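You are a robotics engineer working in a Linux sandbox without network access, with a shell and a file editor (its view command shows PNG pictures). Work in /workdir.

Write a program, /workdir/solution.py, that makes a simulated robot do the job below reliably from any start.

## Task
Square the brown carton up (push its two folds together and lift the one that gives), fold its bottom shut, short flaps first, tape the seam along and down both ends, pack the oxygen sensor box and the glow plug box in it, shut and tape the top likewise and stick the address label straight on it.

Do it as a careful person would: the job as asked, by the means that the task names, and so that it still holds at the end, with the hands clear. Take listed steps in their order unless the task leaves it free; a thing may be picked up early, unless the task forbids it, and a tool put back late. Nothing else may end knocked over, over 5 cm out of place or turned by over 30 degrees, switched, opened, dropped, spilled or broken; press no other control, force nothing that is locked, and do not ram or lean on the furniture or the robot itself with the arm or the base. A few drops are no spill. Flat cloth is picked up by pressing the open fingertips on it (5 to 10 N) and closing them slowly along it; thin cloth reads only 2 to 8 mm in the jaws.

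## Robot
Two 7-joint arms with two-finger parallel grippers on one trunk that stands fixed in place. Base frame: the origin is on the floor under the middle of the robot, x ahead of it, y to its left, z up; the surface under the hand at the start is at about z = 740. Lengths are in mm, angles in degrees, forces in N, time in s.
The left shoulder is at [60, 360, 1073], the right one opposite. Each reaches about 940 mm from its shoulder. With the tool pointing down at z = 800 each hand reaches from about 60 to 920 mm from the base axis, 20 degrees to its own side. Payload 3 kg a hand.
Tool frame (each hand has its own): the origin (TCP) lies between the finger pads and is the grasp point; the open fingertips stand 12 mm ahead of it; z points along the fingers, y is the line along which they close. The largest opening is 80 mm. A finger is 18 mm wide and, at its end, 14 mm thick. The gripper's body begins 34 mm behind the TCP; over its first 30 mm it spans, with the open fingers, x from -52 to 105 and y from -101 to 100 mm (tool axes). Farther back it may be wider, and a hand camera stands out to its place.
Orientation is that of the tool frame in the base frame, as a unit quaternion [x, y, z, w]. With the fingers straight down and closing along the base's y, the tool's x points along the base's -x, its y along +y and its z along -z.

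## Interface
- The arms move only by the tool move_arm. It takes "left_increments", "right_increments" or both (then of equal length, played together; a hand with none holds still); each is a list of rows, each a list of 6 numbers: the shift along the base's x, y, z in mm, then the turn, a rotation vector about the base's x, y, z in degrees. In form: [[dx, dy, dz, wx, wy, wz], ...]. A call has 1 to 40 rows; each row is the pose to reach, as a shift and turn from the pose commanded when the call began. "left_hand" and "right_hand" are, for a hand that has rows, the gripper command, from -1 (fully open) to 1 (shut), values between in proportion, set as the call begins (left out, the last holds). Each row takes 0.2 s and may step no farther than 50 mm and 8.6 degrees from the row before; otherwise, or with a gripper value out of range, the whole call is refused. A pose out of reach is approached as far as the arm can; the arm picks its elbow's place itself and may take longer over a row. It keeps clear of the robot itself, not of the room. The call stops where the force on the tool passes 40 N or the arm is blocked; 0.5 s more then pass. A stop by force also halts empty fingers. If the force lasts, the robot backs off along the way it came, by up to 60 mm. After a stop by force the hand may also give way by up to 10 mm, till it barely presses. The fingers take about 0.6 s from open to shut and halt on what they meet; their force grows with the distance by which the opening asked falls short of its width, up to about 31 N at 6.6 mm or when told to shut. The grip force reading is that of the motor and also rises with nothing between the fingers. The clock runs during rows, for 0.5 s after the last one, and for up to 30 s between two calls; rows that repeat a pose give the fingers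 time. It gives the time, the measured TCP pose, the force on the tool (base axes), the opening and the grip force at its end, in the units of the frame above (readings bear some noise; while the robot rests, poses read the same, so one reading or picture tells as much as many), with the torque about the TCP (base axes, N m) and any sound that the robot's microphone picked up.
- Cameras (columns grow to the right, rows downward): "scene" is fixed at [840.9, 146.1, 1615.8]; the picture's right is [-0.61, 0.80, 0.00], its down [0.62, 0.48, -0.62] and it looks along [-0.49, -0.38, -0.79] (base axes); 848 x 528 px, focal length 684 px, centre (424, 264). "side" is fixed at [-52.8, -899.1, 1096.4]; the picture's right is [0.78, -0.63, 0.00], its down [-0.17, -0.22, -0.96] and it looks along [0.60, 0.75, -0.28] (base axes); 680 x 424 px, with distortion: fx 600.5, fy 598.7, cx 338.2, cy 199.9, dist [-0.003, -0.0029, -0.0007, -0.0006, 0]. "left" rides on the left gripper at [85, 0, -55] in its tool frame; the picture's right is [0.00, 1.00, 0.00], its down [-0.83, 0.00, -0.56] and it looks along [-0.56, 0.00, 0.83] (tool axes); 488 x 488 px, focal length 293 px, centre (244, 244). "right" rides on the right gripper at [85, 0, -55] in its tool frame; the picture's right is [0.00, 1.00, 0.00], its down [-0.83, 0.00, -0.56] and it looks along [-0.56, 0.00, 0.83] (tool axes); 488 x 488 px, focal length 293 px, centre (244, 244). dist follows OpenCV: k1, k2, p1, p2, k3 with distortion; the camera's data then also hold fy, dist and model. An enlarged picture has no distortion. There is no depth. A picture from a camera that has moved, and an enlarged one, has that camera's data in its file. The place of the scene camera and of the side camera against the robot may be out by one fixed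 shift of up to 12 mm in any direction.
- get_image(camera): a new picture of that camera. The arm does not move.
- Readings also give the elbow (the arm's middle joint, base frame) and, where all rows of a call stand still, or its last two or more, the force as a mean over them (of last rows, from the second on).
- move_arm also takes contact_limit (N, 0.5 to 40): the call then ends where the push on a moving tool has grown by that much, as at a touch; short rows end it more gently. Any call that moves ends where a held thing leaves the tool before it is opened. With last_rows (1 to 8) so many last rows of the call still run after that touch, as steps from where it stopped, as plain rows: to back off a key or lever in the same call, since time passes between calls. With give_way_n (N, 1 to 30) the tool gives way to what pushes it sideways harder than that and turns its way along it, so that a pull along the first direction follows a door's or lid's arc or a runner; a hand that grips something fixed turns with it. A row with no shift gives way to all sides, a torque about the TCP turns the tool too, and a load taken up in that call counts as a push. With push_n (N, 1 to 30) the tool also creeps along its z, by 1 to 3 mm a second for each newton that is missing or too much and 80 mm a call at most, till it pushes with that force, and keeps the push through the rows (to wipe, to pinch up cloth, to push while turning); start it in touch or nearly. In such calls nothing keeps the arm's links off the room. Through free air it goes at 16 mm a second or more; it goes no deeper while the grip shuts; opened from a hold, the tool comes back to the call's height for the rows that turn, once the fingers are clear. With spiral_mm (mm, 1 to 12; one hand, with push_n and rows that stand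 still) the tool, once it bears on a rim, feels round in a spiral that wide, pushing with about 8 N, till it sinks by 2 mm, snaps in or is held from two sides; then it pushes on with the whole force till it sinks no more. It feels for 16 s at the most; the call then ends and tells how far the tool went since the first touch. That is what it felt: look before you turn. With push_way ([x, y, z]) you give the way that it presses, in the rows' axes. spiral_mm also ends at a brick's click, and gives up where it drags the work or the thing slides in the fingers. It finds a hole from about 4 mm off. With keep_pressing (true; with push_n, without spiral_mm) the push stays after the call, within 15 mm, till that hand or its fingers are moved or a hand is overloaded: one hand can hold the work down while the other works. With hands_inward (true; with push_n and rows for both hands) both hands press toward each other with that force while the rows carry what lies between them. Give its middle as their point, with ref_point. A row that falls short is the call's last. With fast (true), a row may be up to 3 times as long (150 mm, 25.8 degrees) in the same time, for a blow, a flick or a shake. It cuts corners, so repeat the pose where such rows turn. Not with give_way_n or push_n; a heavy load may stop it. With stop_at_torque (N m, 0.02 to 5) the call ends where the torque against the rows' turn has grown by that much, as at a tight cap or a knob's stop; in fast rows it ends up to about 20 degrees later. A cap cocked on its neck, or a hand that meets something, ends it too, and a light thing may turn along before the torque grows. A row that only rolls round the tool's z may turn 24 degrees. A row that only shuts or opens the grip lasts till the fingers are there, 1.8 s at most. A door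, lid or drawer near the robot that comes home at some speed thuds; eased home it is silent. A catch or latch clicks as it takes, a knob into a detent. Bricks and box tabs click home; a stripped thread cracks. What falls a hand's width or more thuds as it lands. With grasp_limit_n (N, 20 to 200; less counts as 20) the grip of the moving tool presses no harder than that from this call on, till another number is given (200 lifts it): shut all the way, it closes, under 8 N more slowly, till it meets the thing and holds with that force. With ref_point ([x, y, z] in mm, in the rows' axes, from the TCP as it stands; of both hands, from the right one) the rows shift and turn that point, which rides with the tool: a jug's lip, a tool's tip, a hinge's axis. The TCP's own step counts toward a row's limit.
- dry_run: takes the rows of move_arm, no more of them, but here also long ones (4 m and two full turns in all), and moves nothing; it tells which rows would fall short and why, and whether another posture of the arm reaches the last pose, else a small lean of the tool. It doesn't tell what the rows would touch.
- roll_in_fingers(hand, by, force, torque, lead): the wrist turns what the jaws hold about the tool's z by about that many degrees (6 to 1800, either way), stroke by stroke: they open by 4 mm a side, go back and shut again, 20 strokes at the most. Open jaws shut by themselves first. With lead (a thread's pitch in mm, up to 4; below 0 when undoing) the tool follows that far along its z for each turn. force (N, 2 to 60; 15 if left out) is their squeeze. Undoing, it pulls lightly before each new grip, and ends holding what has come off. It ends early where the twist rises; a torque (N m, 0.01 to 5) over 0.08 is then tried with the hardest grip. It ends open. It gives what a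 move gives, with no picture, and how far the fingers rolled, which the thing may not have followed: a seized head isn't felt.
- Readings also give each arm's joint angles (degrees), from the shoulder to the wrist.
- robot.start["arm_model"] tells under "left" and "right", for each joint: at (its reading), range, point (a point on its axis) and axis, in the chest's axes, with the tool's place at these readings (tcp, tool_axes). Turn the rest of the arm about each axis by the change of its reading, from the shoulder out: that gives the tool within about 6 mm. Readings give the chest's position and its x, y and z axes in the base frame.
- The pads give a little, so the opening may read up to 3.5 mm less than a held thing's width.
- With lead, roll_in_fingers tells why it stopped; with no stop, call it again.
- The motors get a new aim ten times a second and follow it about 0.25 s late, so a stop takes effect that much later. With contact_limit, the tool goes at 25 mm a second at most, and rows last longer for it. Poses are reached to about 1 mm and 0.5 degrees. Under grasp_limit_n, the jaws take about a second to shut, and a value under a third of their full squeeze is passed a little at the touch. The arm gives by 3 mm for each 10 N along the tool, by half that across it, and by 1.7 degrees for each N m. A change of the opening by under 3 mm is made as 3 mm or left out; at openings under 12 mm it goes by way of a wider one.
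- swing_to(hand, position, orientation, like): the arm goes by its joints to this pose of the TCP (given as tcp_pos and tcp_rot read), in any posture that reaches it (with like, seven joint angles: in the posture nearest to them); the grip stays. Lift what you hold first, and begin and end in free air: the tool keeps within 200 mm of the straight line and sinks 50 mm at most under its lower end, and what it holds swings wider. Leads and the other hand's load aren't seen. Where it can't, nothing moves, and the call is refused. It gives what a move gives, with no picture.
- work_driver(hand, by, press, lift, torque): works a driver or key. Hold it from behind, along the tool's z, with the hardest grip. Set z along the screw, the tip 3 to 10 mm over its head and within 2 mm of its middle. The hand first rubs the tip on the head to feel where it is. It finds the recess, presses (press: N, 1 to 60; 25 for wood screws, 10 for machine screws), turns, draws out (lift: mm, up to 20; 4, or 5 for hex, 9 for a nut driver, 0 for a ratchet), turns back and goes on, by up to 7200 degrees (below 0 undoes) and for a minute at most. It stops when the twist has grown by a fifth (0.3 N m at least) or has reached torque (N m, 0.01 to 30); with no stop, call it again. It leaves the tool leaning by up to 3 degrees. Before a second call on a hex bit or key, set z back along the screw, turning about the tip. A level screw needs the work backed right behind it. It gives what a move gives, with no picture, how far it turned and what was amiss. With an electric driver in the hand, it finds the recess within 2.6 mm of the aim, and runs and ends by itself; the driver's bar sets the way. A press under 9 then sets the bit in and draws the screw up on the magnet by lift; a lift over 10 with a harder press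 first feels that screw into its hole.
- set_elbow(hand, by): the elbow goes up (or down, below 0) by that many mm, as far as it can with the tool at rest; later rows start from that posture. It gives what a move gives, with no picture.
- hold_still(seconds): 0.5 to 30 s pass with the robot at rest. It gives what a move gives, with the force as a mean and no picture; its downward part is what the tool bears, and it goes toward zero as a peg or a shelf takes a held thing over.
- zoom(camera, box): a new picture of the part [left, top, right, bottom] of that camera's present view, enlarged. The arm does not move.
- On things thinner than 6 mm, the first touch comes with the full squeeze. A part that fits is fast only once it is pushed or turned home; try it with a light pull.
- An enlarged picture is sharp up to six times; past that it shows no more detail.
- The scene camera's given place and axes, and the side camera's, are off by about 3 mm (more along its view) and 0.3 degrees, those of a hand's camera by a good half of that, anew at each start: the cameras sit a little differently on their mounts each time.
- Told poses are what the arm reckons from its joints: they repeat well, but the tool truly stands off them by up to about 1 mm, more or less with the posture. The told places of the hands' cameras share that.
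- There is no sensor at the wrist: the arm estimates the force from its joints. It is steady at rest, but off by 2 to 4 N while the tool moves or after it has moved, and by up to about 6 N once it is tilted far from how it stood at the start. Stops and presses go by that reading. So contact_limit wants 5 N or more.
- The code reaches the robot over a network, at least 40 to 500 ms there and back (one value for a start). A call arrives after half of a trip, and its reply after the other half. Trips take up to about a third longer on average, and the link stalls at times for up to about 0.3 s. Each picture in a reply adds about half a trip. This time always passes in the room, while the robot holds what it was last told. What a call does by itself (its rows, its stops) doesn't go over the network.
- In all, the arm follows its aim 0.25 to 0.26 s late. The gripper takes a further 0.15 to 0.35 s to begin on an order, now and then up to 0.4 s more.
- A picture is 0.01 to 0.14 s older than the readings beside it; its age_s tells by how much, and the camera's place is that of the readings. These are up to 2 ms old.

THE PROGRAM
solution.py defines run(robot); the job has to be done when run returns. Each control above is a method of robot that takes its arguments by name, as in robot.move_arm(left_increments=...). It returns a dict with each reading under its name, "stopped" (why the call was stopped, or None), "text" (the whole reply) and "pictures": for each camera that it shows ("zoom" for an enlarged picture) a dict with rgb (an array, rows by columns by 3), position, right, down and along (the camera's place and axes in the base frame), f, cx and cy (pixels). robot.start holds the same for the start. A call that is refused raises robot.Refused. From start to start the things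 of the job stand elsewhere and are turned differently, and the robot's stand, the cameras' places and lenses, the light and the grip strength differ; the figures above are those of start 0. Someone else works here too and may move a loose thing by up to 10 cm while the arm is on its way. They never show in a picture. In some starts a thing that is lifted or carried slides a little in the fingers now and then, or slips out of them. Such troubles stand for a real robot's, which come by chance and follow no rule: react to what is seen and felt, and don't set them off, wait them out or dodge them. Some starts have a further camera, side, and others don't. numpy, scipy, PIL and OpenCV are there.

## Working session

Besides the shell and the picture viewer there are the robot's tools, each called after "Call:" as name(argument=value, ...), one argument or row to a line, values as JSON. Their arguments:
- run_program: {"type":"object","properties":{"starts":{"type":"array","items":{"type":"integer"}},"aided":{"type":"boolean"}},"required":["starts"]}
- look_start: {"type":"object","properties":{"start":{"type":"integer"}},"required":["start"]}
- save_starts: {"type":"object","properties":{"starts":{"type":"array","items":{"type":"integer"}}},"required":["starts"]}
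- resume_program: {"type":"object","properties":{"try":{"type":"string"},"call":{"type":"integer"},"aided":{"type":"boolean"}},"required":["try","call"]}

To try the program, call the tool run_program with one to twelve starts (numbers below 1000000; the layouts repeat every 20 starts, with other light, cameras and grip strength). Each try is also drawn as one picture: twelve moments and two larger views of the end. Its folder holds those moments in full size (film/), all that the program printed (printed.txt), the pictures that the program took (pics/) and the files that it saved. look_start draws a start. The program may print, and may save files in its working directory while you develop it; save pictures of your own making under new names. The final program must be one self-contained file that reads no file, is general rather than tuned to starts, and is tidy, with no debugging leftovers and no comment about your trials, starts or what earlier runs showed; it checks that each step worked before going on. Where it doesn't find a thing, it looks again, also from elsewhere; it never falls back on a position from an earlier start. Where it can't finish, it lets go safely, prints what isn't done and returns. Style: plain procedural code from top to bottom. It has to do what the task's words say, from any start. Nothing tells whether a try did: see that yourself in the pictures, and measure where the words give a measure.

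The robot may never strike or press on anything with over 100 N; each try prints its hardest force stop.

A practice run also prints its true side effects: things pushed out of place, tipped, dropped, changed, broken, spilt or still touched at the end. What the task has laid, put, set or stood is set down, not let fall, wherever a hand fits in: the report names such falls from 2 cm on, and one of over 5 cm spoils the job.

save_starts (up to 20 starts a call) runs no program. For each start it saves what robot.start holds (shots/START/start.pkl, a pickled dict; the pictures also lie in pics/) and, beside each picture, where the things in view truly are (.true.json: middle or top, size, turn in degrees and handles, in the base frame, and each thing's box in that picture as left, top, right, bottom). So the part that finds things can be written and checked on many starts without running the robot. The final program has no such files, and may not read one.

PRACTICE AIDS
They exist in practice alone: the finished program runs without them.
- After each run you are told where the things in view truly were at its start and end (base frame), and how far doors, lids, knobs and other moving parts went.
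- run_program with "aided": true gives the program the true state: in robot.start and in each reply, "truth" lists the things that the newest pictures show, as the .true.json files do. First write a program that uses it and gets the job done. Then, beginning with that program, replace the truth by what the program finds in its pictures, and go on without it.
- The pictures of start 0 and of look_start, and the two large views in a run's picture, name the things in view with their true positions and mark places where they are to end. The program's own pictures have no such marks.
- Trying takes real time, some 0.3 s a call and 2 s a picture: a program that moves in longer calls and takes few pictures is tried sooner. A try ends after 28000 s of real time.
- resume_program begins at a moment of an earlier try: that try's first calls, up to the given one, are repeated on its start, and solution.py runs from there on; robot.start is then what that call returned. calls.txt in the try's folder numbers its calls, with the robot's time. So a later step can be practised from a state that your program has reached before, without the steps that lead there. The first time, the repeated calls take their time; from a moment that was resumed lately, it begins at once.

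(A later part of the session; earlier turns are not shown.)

```bash
cd /workdir && cat src/5_steps.py
```

```text
# ------------------------------------------------------------------ choosing where to work
def rim_points(half, middle=(0, 0)):
    sides = np.linspace(-1, 1, 9)
    return np.array([(middle[0] + half[0] * a, middle[1] + half[1] * b, 30) for a in sides for b in sides if max(abs(a), abs(b)) == 1])


def best_place(azimuths, strokes, footprint, support, height=0.0):
    """The place near the carton where it stands free and the arms can play all the strokes, each given as (paths, loads)."""
    here = world['carton']
    grid = itertools.product(range(320, 721, 20), range(-380, 1, 25), azimuths)
    frames = np.array([here] + [place(*figures) for figures in grid])
    cost = np.linalg.norm(frames[:, :3, 3] - here[:3, 3], axis=1) / 150 + np.linalg.norm(twist(here, frames), axis=1) / 60
    cost[1:] += 1
    for T, room in ((frames, 25), (blend(np.broadcast_to(here, frames.shape), frames, 0.5), 10)):
        cost += lack(clearance(apply(T, footprint), 0, ('carton',)), room)
    feet = apply(frames, support)
    cost += lack((feet[..., 0] - world['edge'][0] - world['edge'][1] * feet[..., 1]).min(axis=1), 20)
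    frames = frames @ shift(Z * height)
    for paths, loads in strokes:
        for h, poses in at(frames, paths).items():
            held = np.vstack([HAND, loads.get(h, NO_LOAD)])
            alive = cost < 30
            cost[alive] += lack(clearance(apply(poses[:, alive], held[:, :3]), held[:, 3], ('carton',)).min(axis=0), 12) / 2
    for paths, loads in strokes:
        alive = np.argsort(cost)[:700]
        alive = alive[cost[alive] < cost[alive[0]] + 25]
        frames, cost = frames[alive], cost[alive] + rehearse(at(frames[alive], paths), loads=loads)[0]
    return frames[cost.argmin()] @ shift(-Z * height)


def apart(a, b):
    return np.linalg.norm(a[:3, 3] - b[:3, 3]) + 2 * np.linalg.norm(twist(a, b))


# ------------------------------------------------------------------ the steps
def find_lying(angle):
    frame, (angle,) = find_carton(lying_shape, [angle], [8], (20, 30) if angle < 8 else (42, 50))
    world['angle'] = angle
    return frame, angle


def find_standing(height, angles):
    frame, (*angles, world['skew']) = find_carton(lambda *a: standing_shape(height, a[:4], a[4]), [*angles, 0], [12, 12, 12, 12, 6])
    return frame, angles


def first_look():
    views = survey()
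    guesses = [(*(p[:2] + np.array([cos(a), sin(a)]) * WIDTH / 2), a) for p in patches(views, 'brown', 0, 30000) for a in range(10, 180, 20)]
    if not guesses:
        raise Trouble('could not find the carton')
    note_carton(place(*fit_carton(views, lambda: lying_shape(2), guesses, ())[0]), lying_shape(2))
    world['angle'] = 2


def slide_flat(start, end):
    paths = flat_press()
    take_up(start, paths)
    stroke(start, paths, slice(1, 2), speed=150, opening=80)
    stroke(start, paths, slice(2, 3))
    nudge(HANDS, Z * -4, speed=10)
    move({h: [bot[h]] * 4 for h in HANDS}, push_n=7)
    move({h: [end @ np.linalg.inv(start) @ bot[h]] for h in HANDS}, swivel=12, push_n=7)
    stroke(end, paths, slice(1, None, -1), speed=100)
    note_carton(end, lying_shape(2))


def open_walls(frame, angle):
    frame = frame @ shift(X * drift(angle))
    paths, further = squaring(angle, min(10 + 1.3 * bot['failures'], 12.6)), overbending()
    take_up(frame, paths)
    stroke(frame, paths, slice(1, 2), speed=150, opening=40)
    stroke(frame, paths, slice(2, 3), speed=40)
    stroke(frame, paths, slice(3, 4), speed=15)
    if angle < 8:
        stroke(frame, paths, slice(4, 9), speed=30)
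        if np.linalg.norm(reading('right', 'force')) > 18:
            stroke(frame, paths, slice(7, 1, -1), speed=30)
            raise Trouble('the carton tilted and did not open')
    stroke(frame, paths, slice(9 if angle < 8 else 4, None), speed=40)
    for _ in range(2):
        nudge(['right'], Z * 0, push_n=18, push_way=[0, 0, -1], keep_pressing=True)
    move({'left': [frame @ shift(way) @ paths['left'][-1] for way in ((20, 0, 10), (50, 0, 90), (130, 0, 240))]}, speed=100)
    bot['right'] = frame @ further['right'][0]
    stroke(frame, further, slice(1, 5), speed=35, push_n=15, push_way=[0, 0, -1])
    call('hold_still', seconds=15 if angle < 8 else 30)
    stroke(frame, further, slice(5, -2), speed=20)
    stroke(frame, further, slice(-2, None), speed=100)
    note_carton(frame @ shift(-X * drift(90)), lying_shape(90))


def square_up():
    frame, angle = find_lying(world['angle'])
    if angle < 8:
        angle, squared = 2, shift(-X * drift(90))
        flat = rim_points(((LENGTH + WIDTH) / 2, RIM), (-WIDTH / 2, 0))
        strokes = [(squaring(), {}), (overbending(), {}), (standing_up(squared, squared), {})]
        goal = best_place(np.arange(67.5, 121, 7.5), strokes, flat, rim_points((LENGTH / 2, 70)))
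        if apart(frame, goal) > 1:
            slide_flat(frame, goal)
            frame = find_lying(2)[0]
    if angle < 87:
        open_walls(frame, angle)
        frame, angle = find_lying(90)
    for _ in range(3):
        if 1.2 < abs(angle - 90) < 15:
            paths = trimming(angle)
            take_up(frame, paths)
            stroke(frame, paths, slice(1, 2), speed=120, opening=40)
            stroke(frame, paths, slice(2, 5), speed=15)
            stroke(frame, paths, slice(5, None), speed=120)
            frame, angle = find_lying(90)
    if abs(angle - 90) > 3:
        raise Trouble('the walls stand at %.0f degrees' % angle)


def roll(paths):
    take_up(np.eye(4), paths)
    move({h: p[1] for h, p in paths.items()}, speed=80, opening=45)
    stroke(np.eye(4), paths, slice(2, 3))
    stroke(np.eye(4), paths, slice(3, 4), speed=15)
    stroke(np.eye(4), paths, slice(4, -4), speed=75, swivel=20)
    stroke(np.eye(4), paths, slice(-4, -2), speed=25)
    stroke(np.eye(4), paths, slice(-2, None), speed=100)


def stand_bottom_up():
    start = world['carton']
    end = best_place(np.arange(67.5, 121, 7.5), [(standing_up(np.eye(4), np.eye(4)), {}), (pinching(RIM), {})],
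                     rim_points(HALF), rim_points(HALF))
    roll(standing_up(start, end))
    note_carton(end, standing_shape(RIM, [0] * 4))
    find_standing(RIM, [0] * 4)


def carry(end, height, spread):
    up = shift(Z * height)
    def lay_out(option):
        return carrying(world['carton'] @ up, end @ up, *option, spread, world['skew'] if abs(world['skew']) > 2 else 0)
    paths = lay_out(easiest(list(itertools.product((1, -1), (85, 62, 100, -85))), lay_out))
    take_up(np.eye(4), paths)
    stroke(np.eye(4), paths, slice(1, 2), speed=120, opening=80)
    stroke(np.eye(4), paths, slice(2, 3))
    jaws(HANDS, 0)
    if not all(1.5 < reading(h, 'opening') < 6 for h in HANDS):
        raise Trouble('a flap is not between the fingers')
    stroke(np.eye(4), paths, slice(3, 6), speed=60, swivel=20)
    stroke(np.eye(4), paths, slice(6, 7), speed=25)
    world['carton'] = end
    jaws(HANDS, 80)
    if spread:
        stroke(np.eye(4), paths, slice(7, -1))
    stroke(np.eye(4), paths, slice(-1, None), speed=120)


def fold_short_flaps(height):
    """Bring the carton to where the short flaps can be folded, bend the long ones out of the hands' way, and fold."""
    paths = short_flap_folding(1)
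    strokes = [(paths, {}), (pinching(0, True), {})]
    carry(best_place(np.arange(40, 76, 5), strokes, rim_points(HALF), rim_points(HALF), height), height, True)
    frame = raised(find_standing(height, [0, 0, -15, -15])[0], height)
    take_up(frame, paths)
    stroke(frame, paths, slice(1, 2), speed=120, opening=80)
    stroke(frame, paths, slice(2, 10))
    stroke(frame, paths, slice(10, 15), speed=20)
    if bot['failures']:
        call('hold_still', seconds=3 * bot['failures'])
    stroke(frame, paths, slice(15, -1), speed=30)
    stroke(frame, paths, slice(-1, None), speed=150)
    if min(find_standing(height, [90, 90, -15, -15])[1][:2]) < 55:
        raise Trouble('a short flap did not stay down')


def fold_long_flaps(height):
    strokes = [(long_flap_folding(), {}), (pinching(0), {})]
    if height == RIM:
        strokes.append((turning_on_end(shift(-Z * RIM), shift(-Z * RIM)), {}))
    else:
        strokes.append((labelling(), {}))
    carry(place(520, -230, 10), height, False)
    frame = raised(find_standing(height, [90, 90, -8, -8])[0], height)
    paths = long_flap_folding()
    take_up(frame, paths)
    stroke(frame, paths, slice(1, 2), speed=120, opening=80)
    feel_way(frame, paths, slice(2, 9), 18)
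    stroke(frame, paths, slice(9, 11), speed=20)
    call('hold_still', seconds=6)
    stroke(frame, paths, slice(11, -1), speed=30)
    stroke(frame, paths, slice(-1, None), speed=150)
    note_carton(world['carton'], standing_shape(height, [90, 90, 50, 50]))


def turn_for_taping(height):
    frame, angles = find_standing(height, [90, 90, 50, 50])
    for _ in range(3):
        if min(angles[2:]) < 35:
            raise Trouble('a long flap did not stay down')
        by = (-60 - azimuth(frame) + 90) % 180 - 90
        if abs(by) < 6:
            return
        def lay_out(camera):
            return {'right': [raised(frame, height) @ T @ tool((0, 0, 0), -Z, Y * camera) for T in dialling(angles[2:], by)]}
        paths = lay_out(easiest((1, -1), lay_out))
        take_up(np.eye(4), paths)
        stroke(np.eye(4), paths, slice(1, 2), speed=120, opening=80)
        feel_way(np.eye(4), paths, slice(2, 3))
        stroke(np.eye(4), paths, slice(3, 7), swivel=20)
        stroke(np.eye(4), paths, slice(7, None), speed=100)
        note_carton(frame @ turn(Z, by), standing_shape(height, angles))
        frame, angles = find_standing(height, angles)


def come_over(name, finder, hand, grip):
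    """Bring the open hand over a thing, and lower as long as its camera shows the thing where it was."""
    for _ in range(4):
        paths = picking(grip(world[name]), hand)
        take_up(np.eye(4), paths, ignore=(name,))
        jaws([hand], 80)
        for row in range(2):
            stroke(np.eye(4), paths, slice(row, row + 1), speed=120)
            expected, found = world[name], finder([photo(hand)])
            if found is None:
                stroke(np.eye(4), paths, slice(1), speed=120)
                survey()
                break
            moved = apart(grip(found), grip(expected)) > 20
            world[name] = blend(expected, found, 0.5) if row and not moved else found
            if moved:
                stroke(np.eye(4), paths, slice(1), speed=120)
                break
            paths = picking(grip(world[name]), hand)
        else:
            return paths
    raise Trouble('could not get over the ' + name)


def take_gun():
    paths = come_over('tape gun', find_gun, 'right', lambda pose: pose @ GUN_GRIP)
    world.setdefault('home', world['tape gun'])
    feel_way(np.eye(4), paths, slice(2, 3))
    jaws(['right'], 0, grasp_limit_n=200)
    jaws(['right'], 0)
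    if not 18 < reading('right', 'opening') < 25:
        raise Trouble('the handle is not between the fingers')
    bot['right', 'load'], bot['right', 'busy'] = GUN_LOAD, True
    del world['blocks']['tape gun']
    stroke(np.eye(4), paths, slice(1, None, -1), speed=100)


def bear_on(way, force, most):
    """Step the gun along a way until it presses with a force, or begins to turn in the fingers."""
    nudge(['right'], way * 3, speed=15)
    free, width, push = reading('right', 'force'), reading('right', 'opening'), 0
    for _ in range(most):
        nudge(['right'], way * (2 if push < force - 2 else 1))
        push = (free - reading('right', 'force')) @ way
        if push > force or reading('right', 'opening') > width + 1:
            return
    raise Trouble('the roller does not meet the carton')


def tape_seam(height):
    frame, legs, felt = raised(world['carton'], height), taping(), np.zeros(3)

    def play(name, speed, **options):
        holds, guns = legs[name]
        paths = {'left': [holding(*key) for key in holds], 'right': [shift(felt) @ gun_at(*key) for key in guns]}
        bot['heard'].clear()
        stroke(frame, {h: path for h, path in paths.items() if path}, speed=speed, **options)

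    def press(name, way, force):
        bear_on(frame[:3, :3] @ way, force, 16)
        felt[:] = way * ((np.linalg.solve(frame, bot['right']) - gun_at(*legs[name][1][0]))[:3, 3] @ way)
        log('felt', felt)
    take_up(frame, taping_paths(), loads={'right': GUN_LOAD})
    play('astride', 60, opening=80)
    play('hold', 30, opening=14)
    play('to wall', 80)
    press('on wall', -X, 7)
    play('up', 20)
    press('on top', -Z, 8)
    play('first half', 30)
    play('make way', 120)
    play('second half', 30)
    return
    play('lean over', 60)
    play('come back', 100)
    play('hold again', 25)
    press('on far wall', X, 7)
    play('down', 20)
    play('cut', 30)
    play('leave', 80)


STEPS = [('find the things', first_look),
         ('square the carton', square_up),
         ('stand it bottom up', stand_bottom_up),
         ('fold the short bottom flaps', lambda: fold_short_flaps(RIM)),
         ('fold the long bottom flaps', lambda: fold_long_flaps(RIM)),
         ('turn it for taping', lambda: turn_for_taping(RIM)),
         ('take the tape gun', take_gun),
         ('tape the bottom', lambda: tape_seam(RIM))]


def begin(robot):
    bot.update(robot=robot, reply=robot.start, heard=[], failures=0)
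    world.update(blocks={}, packed=[])
    load_arms(robot.start)
    for h in HANDS:
        bot[h], bot[h, 'load'], bot[h, 'busy'] = measured(h), NO_LOAD, False
```

```bash
cd /workdir && cat src/4_vision.py
```

```text
# ------------------------------------------------------------------ seeing
# A shape is a list of convex pieces, each given by its corners. A thing is found by moving its shape
# until the outline covers the pixels of its colour.
BOXES = {'oxygen sensor box': ((130.0, 50.0, 40.0), 'blue'), 'glow plug box': ((110.0, 45.0, 35.0), 'orange')}
FEEDER_HALF = np.array([59.0, 60.0, FEEDER_HEIGHT / 2])
LABEL_OFFSET = -26.0                  # from the middle of the feeder to that of the label
LEAFLET_HALF = np.array([96.5, 210.0, 132.5])
FINE = 2                              # masks are finer than pictures by this much


def project(view, points):
    d = points - view['position']
    depth = np.maximum(d @ view['along'], 20)
    return np.stack([view['cx'] + view['f'] * (d @ view['right']) / depth, view['cy'] + view['f'] * (d @ view['down']) / depth], -1)


def sight(view, pixels):
    return view['along'] + ((pixels[..., :1] - view['cx']) * view['right'] + (pixels[..., 1:] - view['cy']) * view['down']) / view['f']


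def on_plane(view, pixels, z):
    rays = sight(view, pixels)
    return view['position'] + rays * (z - view['position'][2]) / np.minimum(rays[..., 2:], -0.05)


def outline(view, shape, pose):
    mask = np.zeros(view['seen'].shape, np.uint8)
    for piece in shape:
        pixels = (project(view, apply(pose, piece)) * FINE - 0.5) * 16
        cv2.fillConvexPoly(mask, cv2.convexHull(pixels.clip(-2e5, 2e5).round().astype(np.int32)), 1, cv2.LINE_8, 4)
    return mask


def unhidden(view, pixels):
    """Where a hand's picture shows neither its own open fingers nor the other arm."""
    column, row = pixels[..., 0] - view['cx'], pixels[..., 1] - view['cy']
    middles, radii = arm_now(other(view['hand']))
    middles = middles - view['position']
    rays = sight(view, pixels[4::8, 4::8])
    ahead = np.maximum(rays @ middles.T / np.linalg.norm(rays, axis=2, keepdims=True), 0)
    hidden = ((middles ** 2).sum(axis=1) - ahead ** 2 < (radii + 10) ** 2).any(axis=2)
    return ((row < 64) | (np.abs(column) < 92) & (row < 215)) & (cv2.resize(hidden.astype(np.uint8), row.shape) == 0)


def balanced(view, rgb):
    """The picture's colours as shares of the bare table's, which evens out colour cast and shade."""
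    x, y = view['ground'][..., 0], view['ground'][..., 1]
    near, depth = (world['edge'][0] + 20, 420) if world.get('edge') else (450, 170)
    over = view['seen'] & (x > near) & (x < near + depth) & (y > -750) & (y < 250)
    tint = np.log(rgb / rgb[..., 1:2])
    if (view['hand'], 'cast') not in bot:
        sample = tint[over]
        blue = sample[:, 2] - sample[:, 0]
        bot[view['hand'], 'cast'] = np.median(sample[np.abs(blue - np.percentile(blue, 70)) < 0.05], axis=0)
    cast = bot[view['hand'], 'cast']
    bare = over & (np.abs(tint - cast).max(axis=2) < 0.07)
    green = rgb[..., 1]
    shade = usual = np.percentile(green[bare], 60) if bare.sum() > 2000 else 170.0
    for _ in range(3):
        weight = (bare & (green > 0.72 * shade) & (green < 1.15 * shade)).astype(np.float32)
        shade = (cv2.blur(weight * green, (241, 241)) + 0.01 * usual) / (cv2.blur(weight, (241, 241)) + 0.01)
    return (rgb / np.exp(cast) / shade[..., None]).astype(np.float32)


def photo(hand):
    """A picture of a hand's camera, with masks of its colours."""
    view = dict(call('get_image', camera=hand)['pictures'][hand], hand=hand)
    rgb = cv2.resize(cv2.GaussianBlur(view['rgb'].astype(np.float32), (0, 0), 0.7), None, fx=FINE, fy=FINE) + 1
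    pixels = (np.dstack(np.mgrid[:len(rgb), :len(rgb)][::-1]) + 0.5) / FINE
    view.update(seen=unhidden(view, pixels), ground=on_plane(view, pixels, TABLE))
    hue, strength, light = cv2.split(cv2.cvtColor(balanced(view, rgb), cv2.COLOR_RGB2HSV))
    hue = (hue + 180) % 360 - 180
    view.update(hue=hue, strength=strength, light=light, colours={
        'table': (strength < 0.12) & (light > 0.68),
        'brown': (hue > 24) & (hue < 50) & (strength > 0.22) & (light > 0.12),
        'orange': (hue > 7) & (hue < 26.5) & (strength > 0.18) & (light > 0.7),
        'red': (hue > -15) & (hue < 9) & (strength > 0.33) & (light > 0.25),
        'blue': (hue > -155) & (hue < -105) & (strength > 0.14) & (light > 0.4),
        'dark': (strength < 0.3) & (light < 0.7),
        'cream': (hue > 10) & (hue < 70) & (strength > 0.045) & (strength < 0.22) & (light > 0.8)})
    return view


def votes(view, table=-1.0, rest=0.0, **colours):
    """How much each pixel speaks for a thing: so much for each colour named, for the bare table and for the rest."""
    weight = np.where(view['colours']['table'], table, rest)
    for colour, value in colours.items():
        weight[view['colours'][colour]] = value
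    return cv2.GaussianBlur((weight * view['seen']).astype(np.float32), (0, 0), 1.5)


def fit(views, weights, shape_of, guesses, steps=(), inverted=()):
    """The best (x, y, azimuth, further figures of the shape) near the guesses, and the share of its outline that agrees.

    Inverted are pieces of the shape that must not have its colour."""
    def total(masks):
        return sum(cv2.mean(w, m)[0] * cv2.countNonZero(m) for w, m in zip(weights, masks))

    def cover(figures):
        pose, shape = place(*figures[:3]), shape_of(*figures[3:])
        masks = [outline(view, shape, pose) for view in views]
        return total(masks) - (2 * total([outline(view, inverted, pose) for view in views]) if inverted else 0), masks

    def climb(figures, scale):
        simplex = np.vstack([figures, figures + np.diag([16, 16, 8, *steps]) * scale])
        result = minimize(lambda f: -cover(f)[0], figures, method='Nelder-Mead',
                          options=dict(initial_simplex=simplex, xatol=abs(scale), fatol=np.inf, maxfev=100 * len(figures)))
        return result.fun, result.x
    starts = sorted(np.array(guesses, float), key=lambda g: -cover(g)[0])[:3]
    figures = min((climb(g, 2) for g in starts), key=lambda c: c[0])[1]
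    for scale in (-1, 0.4, -0.15):
        figures = climb(figures, scale)[1]
    score, masks = cover(figures)
    area = sum(np.count_nonzero(m[v['seen']]) for v, m in zip(views, masks))
    spill = [w[(cv2.dilate(m, np.ones((25, 25))) > cv2.dilate(m, np.ones((7, 7)))) & v['seen']] for v, w, m in zip(views, weights, masks)]
    return figures, score / max(area, 1500) - max(0, np.mean(np.r_[np.concatenate(spill), -1] > 0.5) - 0.1)


def over_table(points):
    depth = points[..., 0] - world['edge'][0] - world['edge'][1] * points[..., 1]
    return (depth > 0) & (depth < 650) & (points[..., 1] > -950) & (points[..., 1] < 450)


def blobs(view, colour, z, least):
    """The place at a height, and the hull in the picture, of each patch of a colour on the table that covers so many mm2."""
    mask = cv2.morphologyEx((view['colours'][colour] & view['seen']).astype(np.uint8), cv2.MORPH_CLOSE, np.ones((9, 9)))
    for contour in cv2.findContours(mask, cv2.RETR_EXTERNAL, cv2.CHAIN_APPROX_NONE)[0]:
        point = on_plane(view, contour[:, 0].mean(axis=0) / FINE, TABLE + z)
        area = cv2.contourArea(contour) * ((point - view['position']) @ view['along'] / view['f'] / FINE) ** 2
        if area > least and over_table(point):
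            yield point, cv2.convexHull(contour)


def patches(views, colour, z, least):
    return [point for view in views for point, hull in blobs(view, colour, z, least)]


def block(pose, low, high):
    return pose @ shift((np.array(low) + high) / 2), (np.array(high) - low) / 2


def lying_shape(angle):
    folds = [(LENGTH / 2 - a - b * cos(angle), BOARD + b * sin(angle)) for a in (0, LENGTH) for b in (0, WIDTH)]
    return [np.array([(x + BOARD * sin(angle) * dx, y, z + dz) for x, z in folds for y in (-RIM, RIM) for dx in (-1, 1) for dz in (-BOARD, BOARD)])]


def standing_shape(height, angles, skew=0.0):
    """The carton with the middle of its walls at a height; the upper flaps (+x, -x, +y, -y) are folded in by the angles."""
    shape = [corners(-HALF, HALF * (1, 1, -1))] if height < RIM else []
    for outward, hinge, angle in zip((X, -X, Y, -Y), (SHORT_HINGE, SHORT_HINGE, LONG_HINGE, LONG_HINGE), angles):
        across = np.cross(Z, outward)
        ends = np.outer([-1, 1], across * (HALF @ np.abs(across)))
        top = outward * (HALF @ np.abs(outward)) + Z * hinge[2]
        tip = top + (Z * cos(angle) - outward * sin(angle)) * FLAP
        shape += [np.vstack([ends + top, ends + top * (1, 1, 0) - Z * height]), np.vstack([ends * 0.97 + top, ends * 0.97 + tip])]
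    return [piece @ np.array([X, (sin(skew), cos(skew), 0), Z]) + Z * height for piece in shape]


def on_end_shape():
    return [apply(on_end(np.eye(4)), corners(-OPEN, HALF))]


def gun_shape(face):
    ring = np.array([(cos(a), sin(a), 0) for a in range(0, 360, 15)]) * ROLL_RADIUS + ROLL
    pieces = [corners((-153.5, -27, -15), (-24, -6, 15)), np.vstack([ring + Z * 24, ring - Z * 24])]
    return [piece * (1, face, face) + Z * GUN_HALF_HEIGHT for piece in pieces]


def find_gun(views):
    """The tape gun, on either of its sides."""
    weights = [votes(v, brown=0.3, orange=0.3, red=1) for v in views]
    results = []
    for face in (1, -1):
        guesses = [(*(p - apply(turn(Z, a), np.array([[x, y * face, 0]]))[0])[:2], a) for p in patches(views, 'red', 45, 1200)
                   for a in range(0, 360, 15) for x, y in ((-90, -16.5), ROLL[:2])]
        if guesses:
            results.append((*fit(views, weights, lambda: gun_shape(face), guesses), face))
    if not results or max(r[1] for r in results) < 0.45:
        return None
    figures, _, face = max(results, key=lambda r: r[1])
    pose = place(*figures, GUN_HALF_HEIGHT) @ turn(X, 90 - 90 * face)
    world['blocks']['tape gun'] = [block(pose, (-154, -27, -29), (-18, -6, 16)), block(pose, (-18, -45, -29), (90, 63, 29)),
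                                   block(pose, (90, -63, -29), (154, -10, 29))]
    return pose


def find_box(views, name):
    size, colour = BOXES[name]
    low, high = np.multiply(size, (-0.5, -0.5, 0)), np.multiply(size, (0.5, 0.5, 1))
    guesses = [(p[0], p[1], a) for p in patches(views, colour, size[2], 400) for a in range(0, 180, 20)]
    if not guesses:
        return None
    for view in views:
        hulls = [hull for point, hull in blobs(view, colour, size[2], 300)]
        view['colours']['box'] = sum(cv2.fillConvexPoly(np.zeros(view['seen'].shape, np.uint8), hull, 1) for hull in hulls) > np.zeros_like(view['seen'])
    weights = [votes(v, rest=-0.5, box=1, red=-1) for v in views]
    figures, quality = fit(views, weights, lambda: [corners(low, high)], guesses)
    if quality < 0.5:
        return None
    world['blocks'][name] = [block(place(*figures), low, high)]
    return place(*figures)


def label_shape():
    return [corners((-LABEL_LENGTH / 2, -LABEL_WIDTH / 2, 0), (LABEL_LENGTH / 2, LABEL_WIDTH / 2, 0))]


def find_feeder(views):
    """The dark feeder round its pale label, with x pointing away from the end where the label sticks out."""
    low, high = FEEDER_HALF * (-1, -1, 0), FEEDER_HALF * (1, 1, 2)
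    label = label_shape()[0] + (LABEL_OFFSET, 0, FEEDER_HEIGHT)
    guesses = [(p[0] + x, p[1] + y, a) for p in patches(views, 'dark', 45, 4000)
               for x, y, a in itertools.product((-25, 0, 25), (-25, 0, 25), range(0, 360, 30))]
    if not guesses:
        return None
    weights = [votes(v, rest=-1, dark=1) for v in views]
    figures, quality = fit(views, weights, lambda: [corners(low, high), label], guesses, inverted=[label])
    if quality < 0.5:
        return None
    pose = place(*figures)
    world['blocks']['feeder'] = [block(pose, low, high), block(pose, label.min(axis=0) - Z * 5, label.max(axis=0))]
    return pose


def find_leaflet(views):
    """The leaflet leans away from the robot."""
    x, y, z = LEAFLET_HALF
    shape = [np.array([(-x, -y, 0), (-x, y, 0), (x, -y, 2 * z), (x, y, 2 * z)])]
    weights = [votes(v, rest=-0.3, brown=0, cream=1) for v in views]
    figures, quality = fit(views, weights, lambda: shape, list(itertools.product(range(650, 1101, 75), range(-600, 101, 100), [0])))
    if quality < 0.25:
        return None
    pose = place(*figures)
    lean = pose @ shift(Z * z) @ turn(Y, np.degrees(np.arctan2(x, z)))
    world['blocks']['leaflet'] = [block(lean, (0, -y, -np.hypot(x, z)), (40, y, np.hypot(x, z)))]
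    return pose


def find_edge(views):
    """The near edge of the table as (x at y = 0, slope): the line with light beyond it and dark before it."""
    points = np.concatenate([v['ground'][v['seen']][::7] for v in views])
    light = np.concatenate([((v['light'] > 0.62) | v['colours']['brown'])[v['seen']][::7] for v in views])
    near = (points[:, 1] > -650) & (points[:, 1] < 200)
    lines = []
    for slope in np.linspace(-0.3, 0.3, 25):
        x = points[near, 0] - slope * points[near, 1]
        bright, count = (np.convolve(np.histogram(x, np.arange(100, 650, 4), weights=w)[0], np.ones(8), 'valid') for w in (light[near] * 1.0, None))
        share = (bright + 5) / (count + 10)
        step = share[8:] - share[:-8]
        lines.append((step.max(), 132 + 4 * step.argmax(), slope))
    contrast, x, slope = max(lines)
    return (x, slope) if contrast > 0.35 else None


def camera_pose(target, side, slant, distance):
    """The tool pose whose camera looks down at the target from one side, with the fingers out of the way."""
    out = np.array([cos(side), sin(side), 0])
    T = tool((0, 0, 0), -Z * cos(slant - 19) - out * sin(slant - 19), out)
    return shift(target + (Z * cos(slant) + out * sin(slant)) * distance - T[:3, :3] @ (85, 0, -55)) @ T


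def look(target, distance, hands=HANDS, again=0, slants=(20, 30)):
    """Pictures of a place; each look again comes from other sides."""
    sides = {'left': (60, 100, 140, 180), 'right': (-20, -60, -100, -140)}
    options = list(itertools.product(*[[(side + 20 * again, slant + 5 * again) for side in sides[h] for slant in slants] for h in hands]))
    def lay_out(option):
        return {h: [camera_pose(np.array(target), *way, distance + 40 * again)] for h, way in zip(hands, option)}
    take_up(np.eye(4), lay_out(easiest(options, lay_out, ignore=())), ignore=())
    if min(reading(h, 'opening') for h in hands) < 75:
        jaws(hands, 80)
    return [photo(h) for h in hands]


def survey():
    """Find the table's edge and the things that stand on it; gives the pictures."""
    finders = {'tape gun': find_gun, 'feeder': find_feeder, 'leaflet': find_leaflet}
    finders.update({name: lambda views, name=name: find_box(views, name) for name in BOXES if name not in world['packed']})
    for again in range(3):
        views = []
        for x, back in ((400, 16), (540, 8)):
            fingers = -Z * cos(back) - X * sin(back)
            take_up(np.eye(4), {h: [tool((x - 40 * again, -220 + (240 + 60 * again) * SIDE[h], 1220), fingers, -X)] for h in HANDS})
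            views += [photo(h) for h in HANDS]
        world['edge'] = world.get('edge') or find_edge(views)
        for name in list(finders) if world['edge'] else ():
            pose = finders[name](views)
            if pose is not None:
                world[name] = pose
                del finders[name]
        if not finders:
            return views
    missing = [name for name in finders if name not in world]
    if missing:
        raise Trouble('could not find: ' + ', '.join(missing))
    return views


def fit_carton(views, shape_of, guesses, steps):
    weights = [votes(v, rest=-0.5, brown=1) for v in views]
    for view, weight in zip(views, weights):
        for name in ('tape gun', 'feeder', *BOXES):
            for T, half in world['blocks'].get(name, ()):
                weight[outline(view, [corners(-half, half)], T) > 0] *= 0.3
        if world['packed']:
            weight[view['colours']['blue'] | view['colours']['orange']] = 0
    return fit(views, weights, shape_of, guesses, steps)


def find_carton(shape_of, figures=(), steps=(), slants=(30, 42)):
    """Look for the carton where it should be, then all about; gives its frame on the table and the figures of its shape."""
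    last, (middle, half) = world['carton'], world['blocks']['carton'][0]
    for again in range(3):
        views = look(middle[:3, 3], min(3 * np.linalg.norm(half), 600), again=again, slants=slants) if again < 2 else survey()
        guesses = [(*last[:2, 3], azimuth(last), *figures)]
        guesses += [(*p[:2], azimuth(last) + a, *figures) for p in patches(views, 'brown', half[2], 15000) for a in (-60, -30, 0, 30, 60, 90)]
        found, quality = fit_carton(views, shape_of, guesses, steps)
        if quality > 0.8:
            frame = place(*found[:2], (found[2] - azimuth(last) + 90) % 180 - 90 + azimuth(last))
            note_carton(frame, shape_of(*found[3:]))
            return frame, found[3:]
    raise Trouble('the carton does not look as it should')


def note_carton(frame, shape):
    world['carton'] = frame
    world['blocks']['carton'] = [block(frame, np.vstack(shape).min(axis=0), np.vstack(shape).max(axis=0))]
```

```bash
cd /workdir && cat dev/harness.py tools/build.py tools/off.py tools/sum.sh tools/go.sh; cat out/o27.py out/o29.py out/o31.py
```

```text
# ---- development harness
import pickle, time, base64, traceback
np.set_printoptions(precision=1, suppress=True, linewidth=200)
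DEV = dict(calls=0, truth={})
class Proxy:
    def __init__(s, r): s.r = r; s.start = r.start; s.Refused = r.Refused
    def __getattr__(s, n):
        def f(**k):
            DEV['calls'] += 1
            r = getattr(s.r, n)(**k)
            DEV['fresh'] = [x['name'] for x in r.get('truth') or []]
            for x in r.get('truth') or []: DEV['truth'][x['name']] = x
            skip = ('stops so far', 't:', 'left_', 'right_', 'chest', 'left joints allow', 'right joints allow', 'hardest press')
            e = [l[:150] for l in r['text'].split('\n') if l and not l.startswith(skip)] if n in ('move_arm', 'swing_to') else []
            if n in ('move_arm', 'swing_to'):
                log('  #%d %s L%s F%s o%.0f R%s F%s o%.1f %s' % (DEV['calls'], n[:5], np.round(r['left_tcp_pos']), np.round(r['left_force']), r['left_opening'], np.round(r['right_tcp_pos']), np.round(r['right_force']), r['right_opening'], e or ''), np.round(r['right_wrist_torque'], 1) if bot['right', 'busy'] else '', near(r), short_truth() if VERBOSE else '')
            return r
        return f
def log(*a):
    with open('log.txt', 'a') as f: print(*a, file=f)
def say(*a):
    log(*a); print(*a)
def joints_text():
    return ' '.join('%s=%.0f' % (''.join(w[0] for w in n.split()[2:]), x['now']) for n, x in sorted(DEV['truth'].items()) if 'now' in x)
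def true_carton():
    t = DEV['truth']; w = [t.get('brown carton' + k) for k in ('', ' back wall')]
    if not all(w): return ''
    return 'true front %s yaw %s tilt %s mid %s' % (w[0]['centre'], w[0]['yaw'], w[0]['tilt'], (np.array(w[0]['centre']) + w[1]['centre']) / 2)
def wrap(name, after):
    inner = globals()[name]
    def f(*a, **k):
        t = time.process_time(); r = inner(*a, **k); after(r, time.process_time() - t, *a); return r
    globals()[name] = f
def fig(T): return None if T is None else np.r_[T[:2, 3], azimuth(T)]
wrap('fit', lambda r, t, *a: log('  fit', r[0], 'q%.2f %.1fs' % (r[1], t)))
wrap('find_carton', lambda r, t, *a: log(' carton', fig(r[0]), r[1], true_carton(), flaps_text()))
wrap('best_place', lambda r, t, *a: log(' place', fig(r), '%.0fs' % t))
wrap('rehearse', lambda r, t, *a: log('  rehearse n%d best %.1f' % (len(r[0]), r[0].min())))
def after_survey(r, t):
    log(' edge', world['edge'])
    for k, n in (('tape gun', 'red tape gun'), ('feeder', 'label feeder'), ('leaflet', 'leaflet'), *zip(BOXES, BOXES)):
        x = DEV['truth'].get(n, {}); log(' ', k, fig(world.get(k)), 'true', x.get('centre'), x.get('yaw'))
wrap('survey', after_survey)
def run(robot):
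    if STATE:
        b, w, DEV['calls'] = pickle.loads(base64.b64decode(STATE)); bot.update(b); bot.setdefault('failures', 0); world.setdefault('skew', 0); world.update(w); bot['robot'] = Proxy(robot)
        if 'left_tcp_pos' in robot.start: bot['reply'] = robot.start
    else: begin(Proxy(robot))
    for i, (name, step) in list(enumerate(STEPS))[FIRST:LAST]:
        b = {k: v for k, v in bot.items() if k != 'robot'}; b['reply'] = {k: v for k, v in b['reply'].items() if k not in ('pictures', 'truth')}
        pickle.dump((b, world, DEV['calls']), open('state%d.pkl' % i, 'wb'))
        log('STEP', i, name, 'call', DEV['calls'], 't', bot['reply']['t'])
        try:
            (attempt(step) if RETRY else step())
        except Exception as e:
            say('FAILED', i, name, repr(e)); log(traceback.format_exc()); return
    b = {k: v for k, v in bot.items() if k != 'robot'}; b['reply'] = {k: v for k, v in b['reply'].items() if k not in ('pictures', 'truth')}
    pickle.dump((b, world, DEV['calls']), open('state%d.pkl' % (i + 1), 'wb'))
    say('DONE to', i, 'call', DEV['calls'])
def enter(robot):
    b, w, DEV['calls'] = pickle.loads(base64.b64decode(STATE)); bot.update(b); bot.setdefault('failures', 0); world.setdefault('skew', 0); world.update(w); bot['robot'] = Proxy(robot)
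    if 'left_tcp_pos' in robot.start: bot['reply'] = robot.start
    else: call('hold_still', seconds=0.5)
    for h in HANDS: bot[h] = measured(h)
def show(tag='', names=('lw',)):
    t = DEV['truth'].get('brown carton', {})
    log(tag, 'front', t.get('centre'), t.get('yaw'), 'tilt', t.get('tilt'), [w for w in joints_text().split() if w.split('=')[0] in names])
def zoom_at(cam, at, size, name):
    v = call('get_image', camera=cam)['pictures'][cam]; c = project(v, np.array(at, float)); r = size * v['f'] / ((at - v['position']) @ v['along']) / 2
    z = call('zoom', camera=cam, box=[int(max(0, c[0] - r)), int(max(0, c[1] - r)), int(min(v['rgb'].shape[1], c[0] + r)), int(min(v['rgb'].shape[0], c[1] + r))])
    cv2.imwrite(name + '.png', z['pictures']['zoom']['rgb'][..., ::-1])

def near(r):
    g = gap(*[balls(h, np.array(r[h + '_joint angles']), bot[h, 'load']) for h in HANDS])
    return 'gap%.0f' % g if g < 40 else ''
def short_truth():
    name = 'brown carton inside' if VERBOSE == 2 else 'brown carton'
    t = DEV['truth'].get(name, {})
    text = '%s %s t%s ' % (np.array(t.get('centre', t.get('top', []))), t.get('yaw'), t.get('tilt')) + ' '.join(w for w in joints_text().split() if w[:2] not in ('bw', 'rw') and abs(float(w.split('=')[1])) > 1.9)
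    if name not in DEV['fresh']: text = '?' + text
    old, DEV['text'] = DEV.get('text'), text
    return '| ' + text if text != old else ''
def flaps_text():
    return ' '.join(w for w in joints_text().split() if w[:2] not in ('bw', 'rw') and abs(float(w.split('=')[1])) > 1)
wrap('find_gun', lambda r, t, *a: log(' gun', fig(r), DEV['truth'].get('red tape gun', {}).get('centre'), DEV['truth'].get('red tape gun', {}).get('yaw')))
"""build.py [from=RUN:STEP] [last=N] [retry=1] [verbose=1] [extra=file] | final"""
import sys,glob,base64,pickle,ast
o=dict(a.split('=') for a in sys.argv[1:] if '=' in a)
s=''.join(open(f).read() for f in sorted(glob.glob('/workdir/src/[0-9]*.py')))
if 'final' not in sys.argv:
    state,first='',0
    if 'from' in o:
        r,first=o['from'].split(':'); d=glob.glob('/workdir/runs/%s_*'%r)[0]
        raw=open('%s/state%s.pkl'%(d,first),'rb').read(); state=base64.b64encode(raw).decode()
        print('resume',d.split('/')[-1],'call',pickle.loads(raw)[2])
    s+='\nSTATE=%r\nFIRST,LAST,RETRY,VERBOSE=%s,%s,%s,%s\n'%(state,first,o.get('last',99),o.get('retry',0),o.get('verbose',0))+open('/workdir/dev/harness.py').read()
    if 'extra' in o: s+=open(o['extra']).read()
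ast.parse(s); open('/workdir/solution.py','w').write(s)
import glob,pickle,time,sys
for f in sorted(glob.glob('/workdir/src/[0-9]*.py')): exec(compile(open(f).read(),f,'exec'))
np.set_printoptions(precision=1,suppress=True,linewidth=200)
st=pickle.load(open('/workdir/shots/0/start.pkl','rb')); load_arms(st); bot['reply']=dict(st); world['blocks']={}
for h in HANDS: bot[h,'load']=NO_LOAD; bot[h,'busy']=False; bot['reply'][h+'_joint angles']=REST
def table(name,fn,xs,ys,azs):
    t=time.time(); C=[(x,y,a) for a in azs for x in xs for y in ys]
    cost=fn(C).reshape(len(azs),len(xs),len(ys))
    print('##',name,'%.1fs'%(time.time()-t),'cols y',ys,'az',azs)
    for i,x in enumerate(xs): print(x,' | '.join(''.join('%3s'%('#' if c>=99 else '%d'%c) for c in cost[k,i]) for k in range(len(azs))))
def set_layout(n,boxes=True):
    """obstacles of layout n from the saved truth"""
    sys.path.insert(0,'/workdir/tools'); from layouts import layout
    t=layout(n); world['blocks']={}
    for k,name in (('oxygen sensor box',)*2,('glow plug box',)*2):
        if boxes: s=np.array(BOXES[name][0]); world['blocks'][name]=[block(place(*t[k]['centre'][:2],t[k]['yaw']),s*(-.5,-.5,0),s*(.5,.5,1))]
    f=t.get('label feeder',dict(centre=(863,80),yaw=-90)); p=place(*f['centre'][:2],f['yaw']+90)
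    world['blocks']['feeder']=[block(p,FEEDER_HALF*(-1,-1,0),FEEDER_HALF*(1,1,2)),block(p,(-83,-38,70),(31,38,75))]; world['feeder']=p
    edge={14:490,10:420,9:385,11:350,17:400,1:260,3:285,2:215,12:230,19:215,18:255,6:215,15:235,13:195,8:200}.get(n,185); world['edge']=(edge,0)
    l=t.get('leaflet',dict(centre=(edge+585,f['centre'][1]-340),yaw=-90)); x,y,z=LEAFLET_HALF
    lean=place(*l['centre'][:2],l['yaw']+90)@shift(Z*z)@turn(Y,np.degrees(np.arctan2(x,z))); world['blocks']['leaflet']=[block(lean,(0,-y,-np.hypot(x,z)),(40,y,np.hypot(x,z)))]
#!/bin/sh
# one-line-per-event summary of a run (default newest)
d=${1:-$(basename $(ls -d /workdir/runs/* | tail -1))}
W=400 /workdir/tools/lg.sh $d | grep -e STEP -e '^ carton' -e FAIL -e '^ place' -e heard -e rehearse -e stopped -e 'out of reach' -e '^ note' | grep -v 'rehearse n[0-9]* best [0-4]\.' | sed -E 's/true front \[[^]]*\] //; s/tilt [0-9]+ //; s/move_ //; s/\| .*//' | cut -c1-${W:-170}
#!/bin/sh
# shortened log of the newest run
d=$(ls -d /workdir/runs/* | tail -1); W=${W:-200} /workdir/tools/lg.sh $(basename $d) | grep -v -e 'swing.*o[0-9]* *$' -e '^ fit' | sed -E 's/move_ //'
exec(open('/workdir/tools/off.py').read())
xs,ys=(440,480,520,560,600),(-340,-300,-260,-220,-180)
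azs=(-90,-82,-75,-68,-60,-52,-45)
def T(name,paths,H,**k): table(name+' H%d'%H,lambda C:rehearse(at([place(*c,H) for c in C],paths),**k)[0],xs,ys,azs)
def tp(l0,l1,xh,cam,lt=-10):
    A=(-100,0,0,180); B=(xh,0,0,cam); away=(-400,170,80,135)
    rows=[((-100,110,0,180),(165,70,l0)),(A,(150,-55,l0)),(A,(134,-55,l0)),(A,(134,10,l0)),(A,(110,10,lt)),(A,(30,10,lt)),((-100,40,0,180),(30,10,lt)),(away,(30,10,lt)),(away,(-120,10,lt)),
      ((-400,230,80,cam),(-134,10,l1)),((-200,210,70,cam),(-134,10,l1)),((xh,150,0,cam),(-134,10,l1)),(B,(-134,10,l1)),(B,(-134,-55,l1)),(B,(-130,-55,40)),((xh,130,0,cam),(-160,-40,45))]
    p=paired([(holding(*h),gun_at(*k)) for h,k in rows]); return {'right':p['right'],'left':p['left']}
def lay(n,boxes=False):
    set_layout(n,boxes); world['blocks']['trunk']=[block(np.eye(4),(-400,-130,0),(-60,130,1700))]
if __name__=='__main__':
  lay(0)
  for H in (RIM,HALF[2]):
    p=tp(-40,55,0,90)
    T('right only',{'right':p['right']},H,loads={'right':GUN_LOAD},seeds=30)
    T('both',p,H,loads={'right':GUN_LOAD},seeds=30)
__name__='x'; exec(open('/workdir/out/o27.py').read())
def set_grip(b,u,cam):
    global GUN_GRIP,GUN_LOAD
    GUN_GRIP=shift((u,-16.5,2))@turn(Y,-b)@tool((0,0,0),-Z,X*cam); GUN_LOAD=np.column_stack([apply(np.linalg.inv(GUN_GRIP),GUN[:,:3]),GUN[:,3]])
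P1=lambda l0:[(160,60,l0),(150,-55,l0),(134,-55,l0),(134,10,l0),(110,10,-10),(20,10,-10)]
P2=lambda l1:[(-20,10,0),(-120,10,10),(-134,10,l1),(-134,-55,l1),(-160,-40,l1)]
xs=range(360,641,40); ys=range(-380,-99,70); azs=range(-105,136,15)
C=np.array([(x,y,a) for a in azs for x in xs for y in ys])
def cells(keys,H,n,seeds=10):
    lay(n); F=np.array([place(*c,H) for c in C])
    ok=(clearance(apply(F@shift(-Z*H),rim_points(HALF)),0)>15)&(C[:,0]>world['edge'][0]+60)
    cost=np.full(len(C),99.); cost[ok]=rehearse(at(F[ok],{'right':[gun_at(*k) for k in keys]}),loads={'right':GUN_LOAD},seeds=seeds)[0]
    return cost
def brief(cost): 
    g=(cost<6).reshape(len(azs),-1).sum(axis=1); return ' '.join('%d:%d'%(a,k) for a,k in zip(azs,g) if k)
if len(sys.argv)>1:
  for b,u in ((-8,-47),(8,-42),(26,-39)):
    for cam in (1,-1):
        set_grip(b,u,cam)
        for n in (0,14):
            print(b,cam,'layout',n,' || '.join(brief(cells(P1(-25)+P2(55),H,n)) for H in (RIM,HALF[2])),flush=True)
exec(open('/workdir/out/o29.py').read())
set_grip(17,-39,-1)
def mk(rows):
    p=paired([(holding(*h),gun_at(*k)) for h,k in rows]); return {'right':p['right'],'left':p['left']}
def R1(c1,l0=-25,xa=-100):
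    A=(xa,0,0,c1); away=(xa,130,240,c1)
    return [((xa,110,0,c1),(160,60,l0)),(A,(150,-55,l0)),(A,(134,-55,l0)),(A,(134,10,l0)),(A,(110,10,-15)),(A,(30,10,-15)),((xa,50,0,c1),(30,10,-15)),(away,(30,10,-15)),(away,(-110,10,0))]
def R2(c2,xh,l1=65,yh=0):
    B=(xh,0,yh,c2)
    return [((xh,130,240,c2),(-134,10,l1)),((xh,50,yh,c2),(-134,10,l1)),(B,(-134,10,l1)),(B,(-134,-55,l1)),(B,(-130,-55,41)),((xh,110,yh,c2),(-170,-20,45))]
xs=range(360,681,40); ys=range(-340,-59,40); azs=range(-60,91,15)
C=np.array([(x,y,a) for a in azs for x in xs for y in ys])
def cells2(rows,H,n,seeds=8,press=(-110,120)):
    lay(n,H==RIM); F=np.array([place(*c,H) for c in C]); p=mk(rows)
    ok=(clearance(apply(F@shift(-Z*H),rim_points(HALF)),0)>15)&(apply(F,np.array([(x,y,0) for x in press for y in (-20,20)]))[...,0].min(axis=1)>world['edge'][0])
    ok&=np.linalg.norm(at(F,p)['left'][...,:2,3]-(60,360),axis=-1).max(axis=0)<790
    cost=np.full(len(C),99.); cost[ok]=rehearse(at(F[ok],p),loads={'right':GUN_LOAD},seeds=seeds)[0]
    return cost
if len(sys.argv)==1 and 'o31' in sys.argv[0]:
  for n in (0,14):
    for c1 in (180,0): print('L',n,'P1',c1,' || '.join(brief(cells2(R1(c1),H,n)) for H in (RIM,HALF[2])),flush=True)
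    for c2,xh in ((180,60),(90,20),(90,60),(0,10),(45,10)): print('L',n,'P2',c2,xh,' || '.join(brief(cells2(R2(c2,xh),H,n)) for H in (RIM,HALF[2])),flush=True)
```

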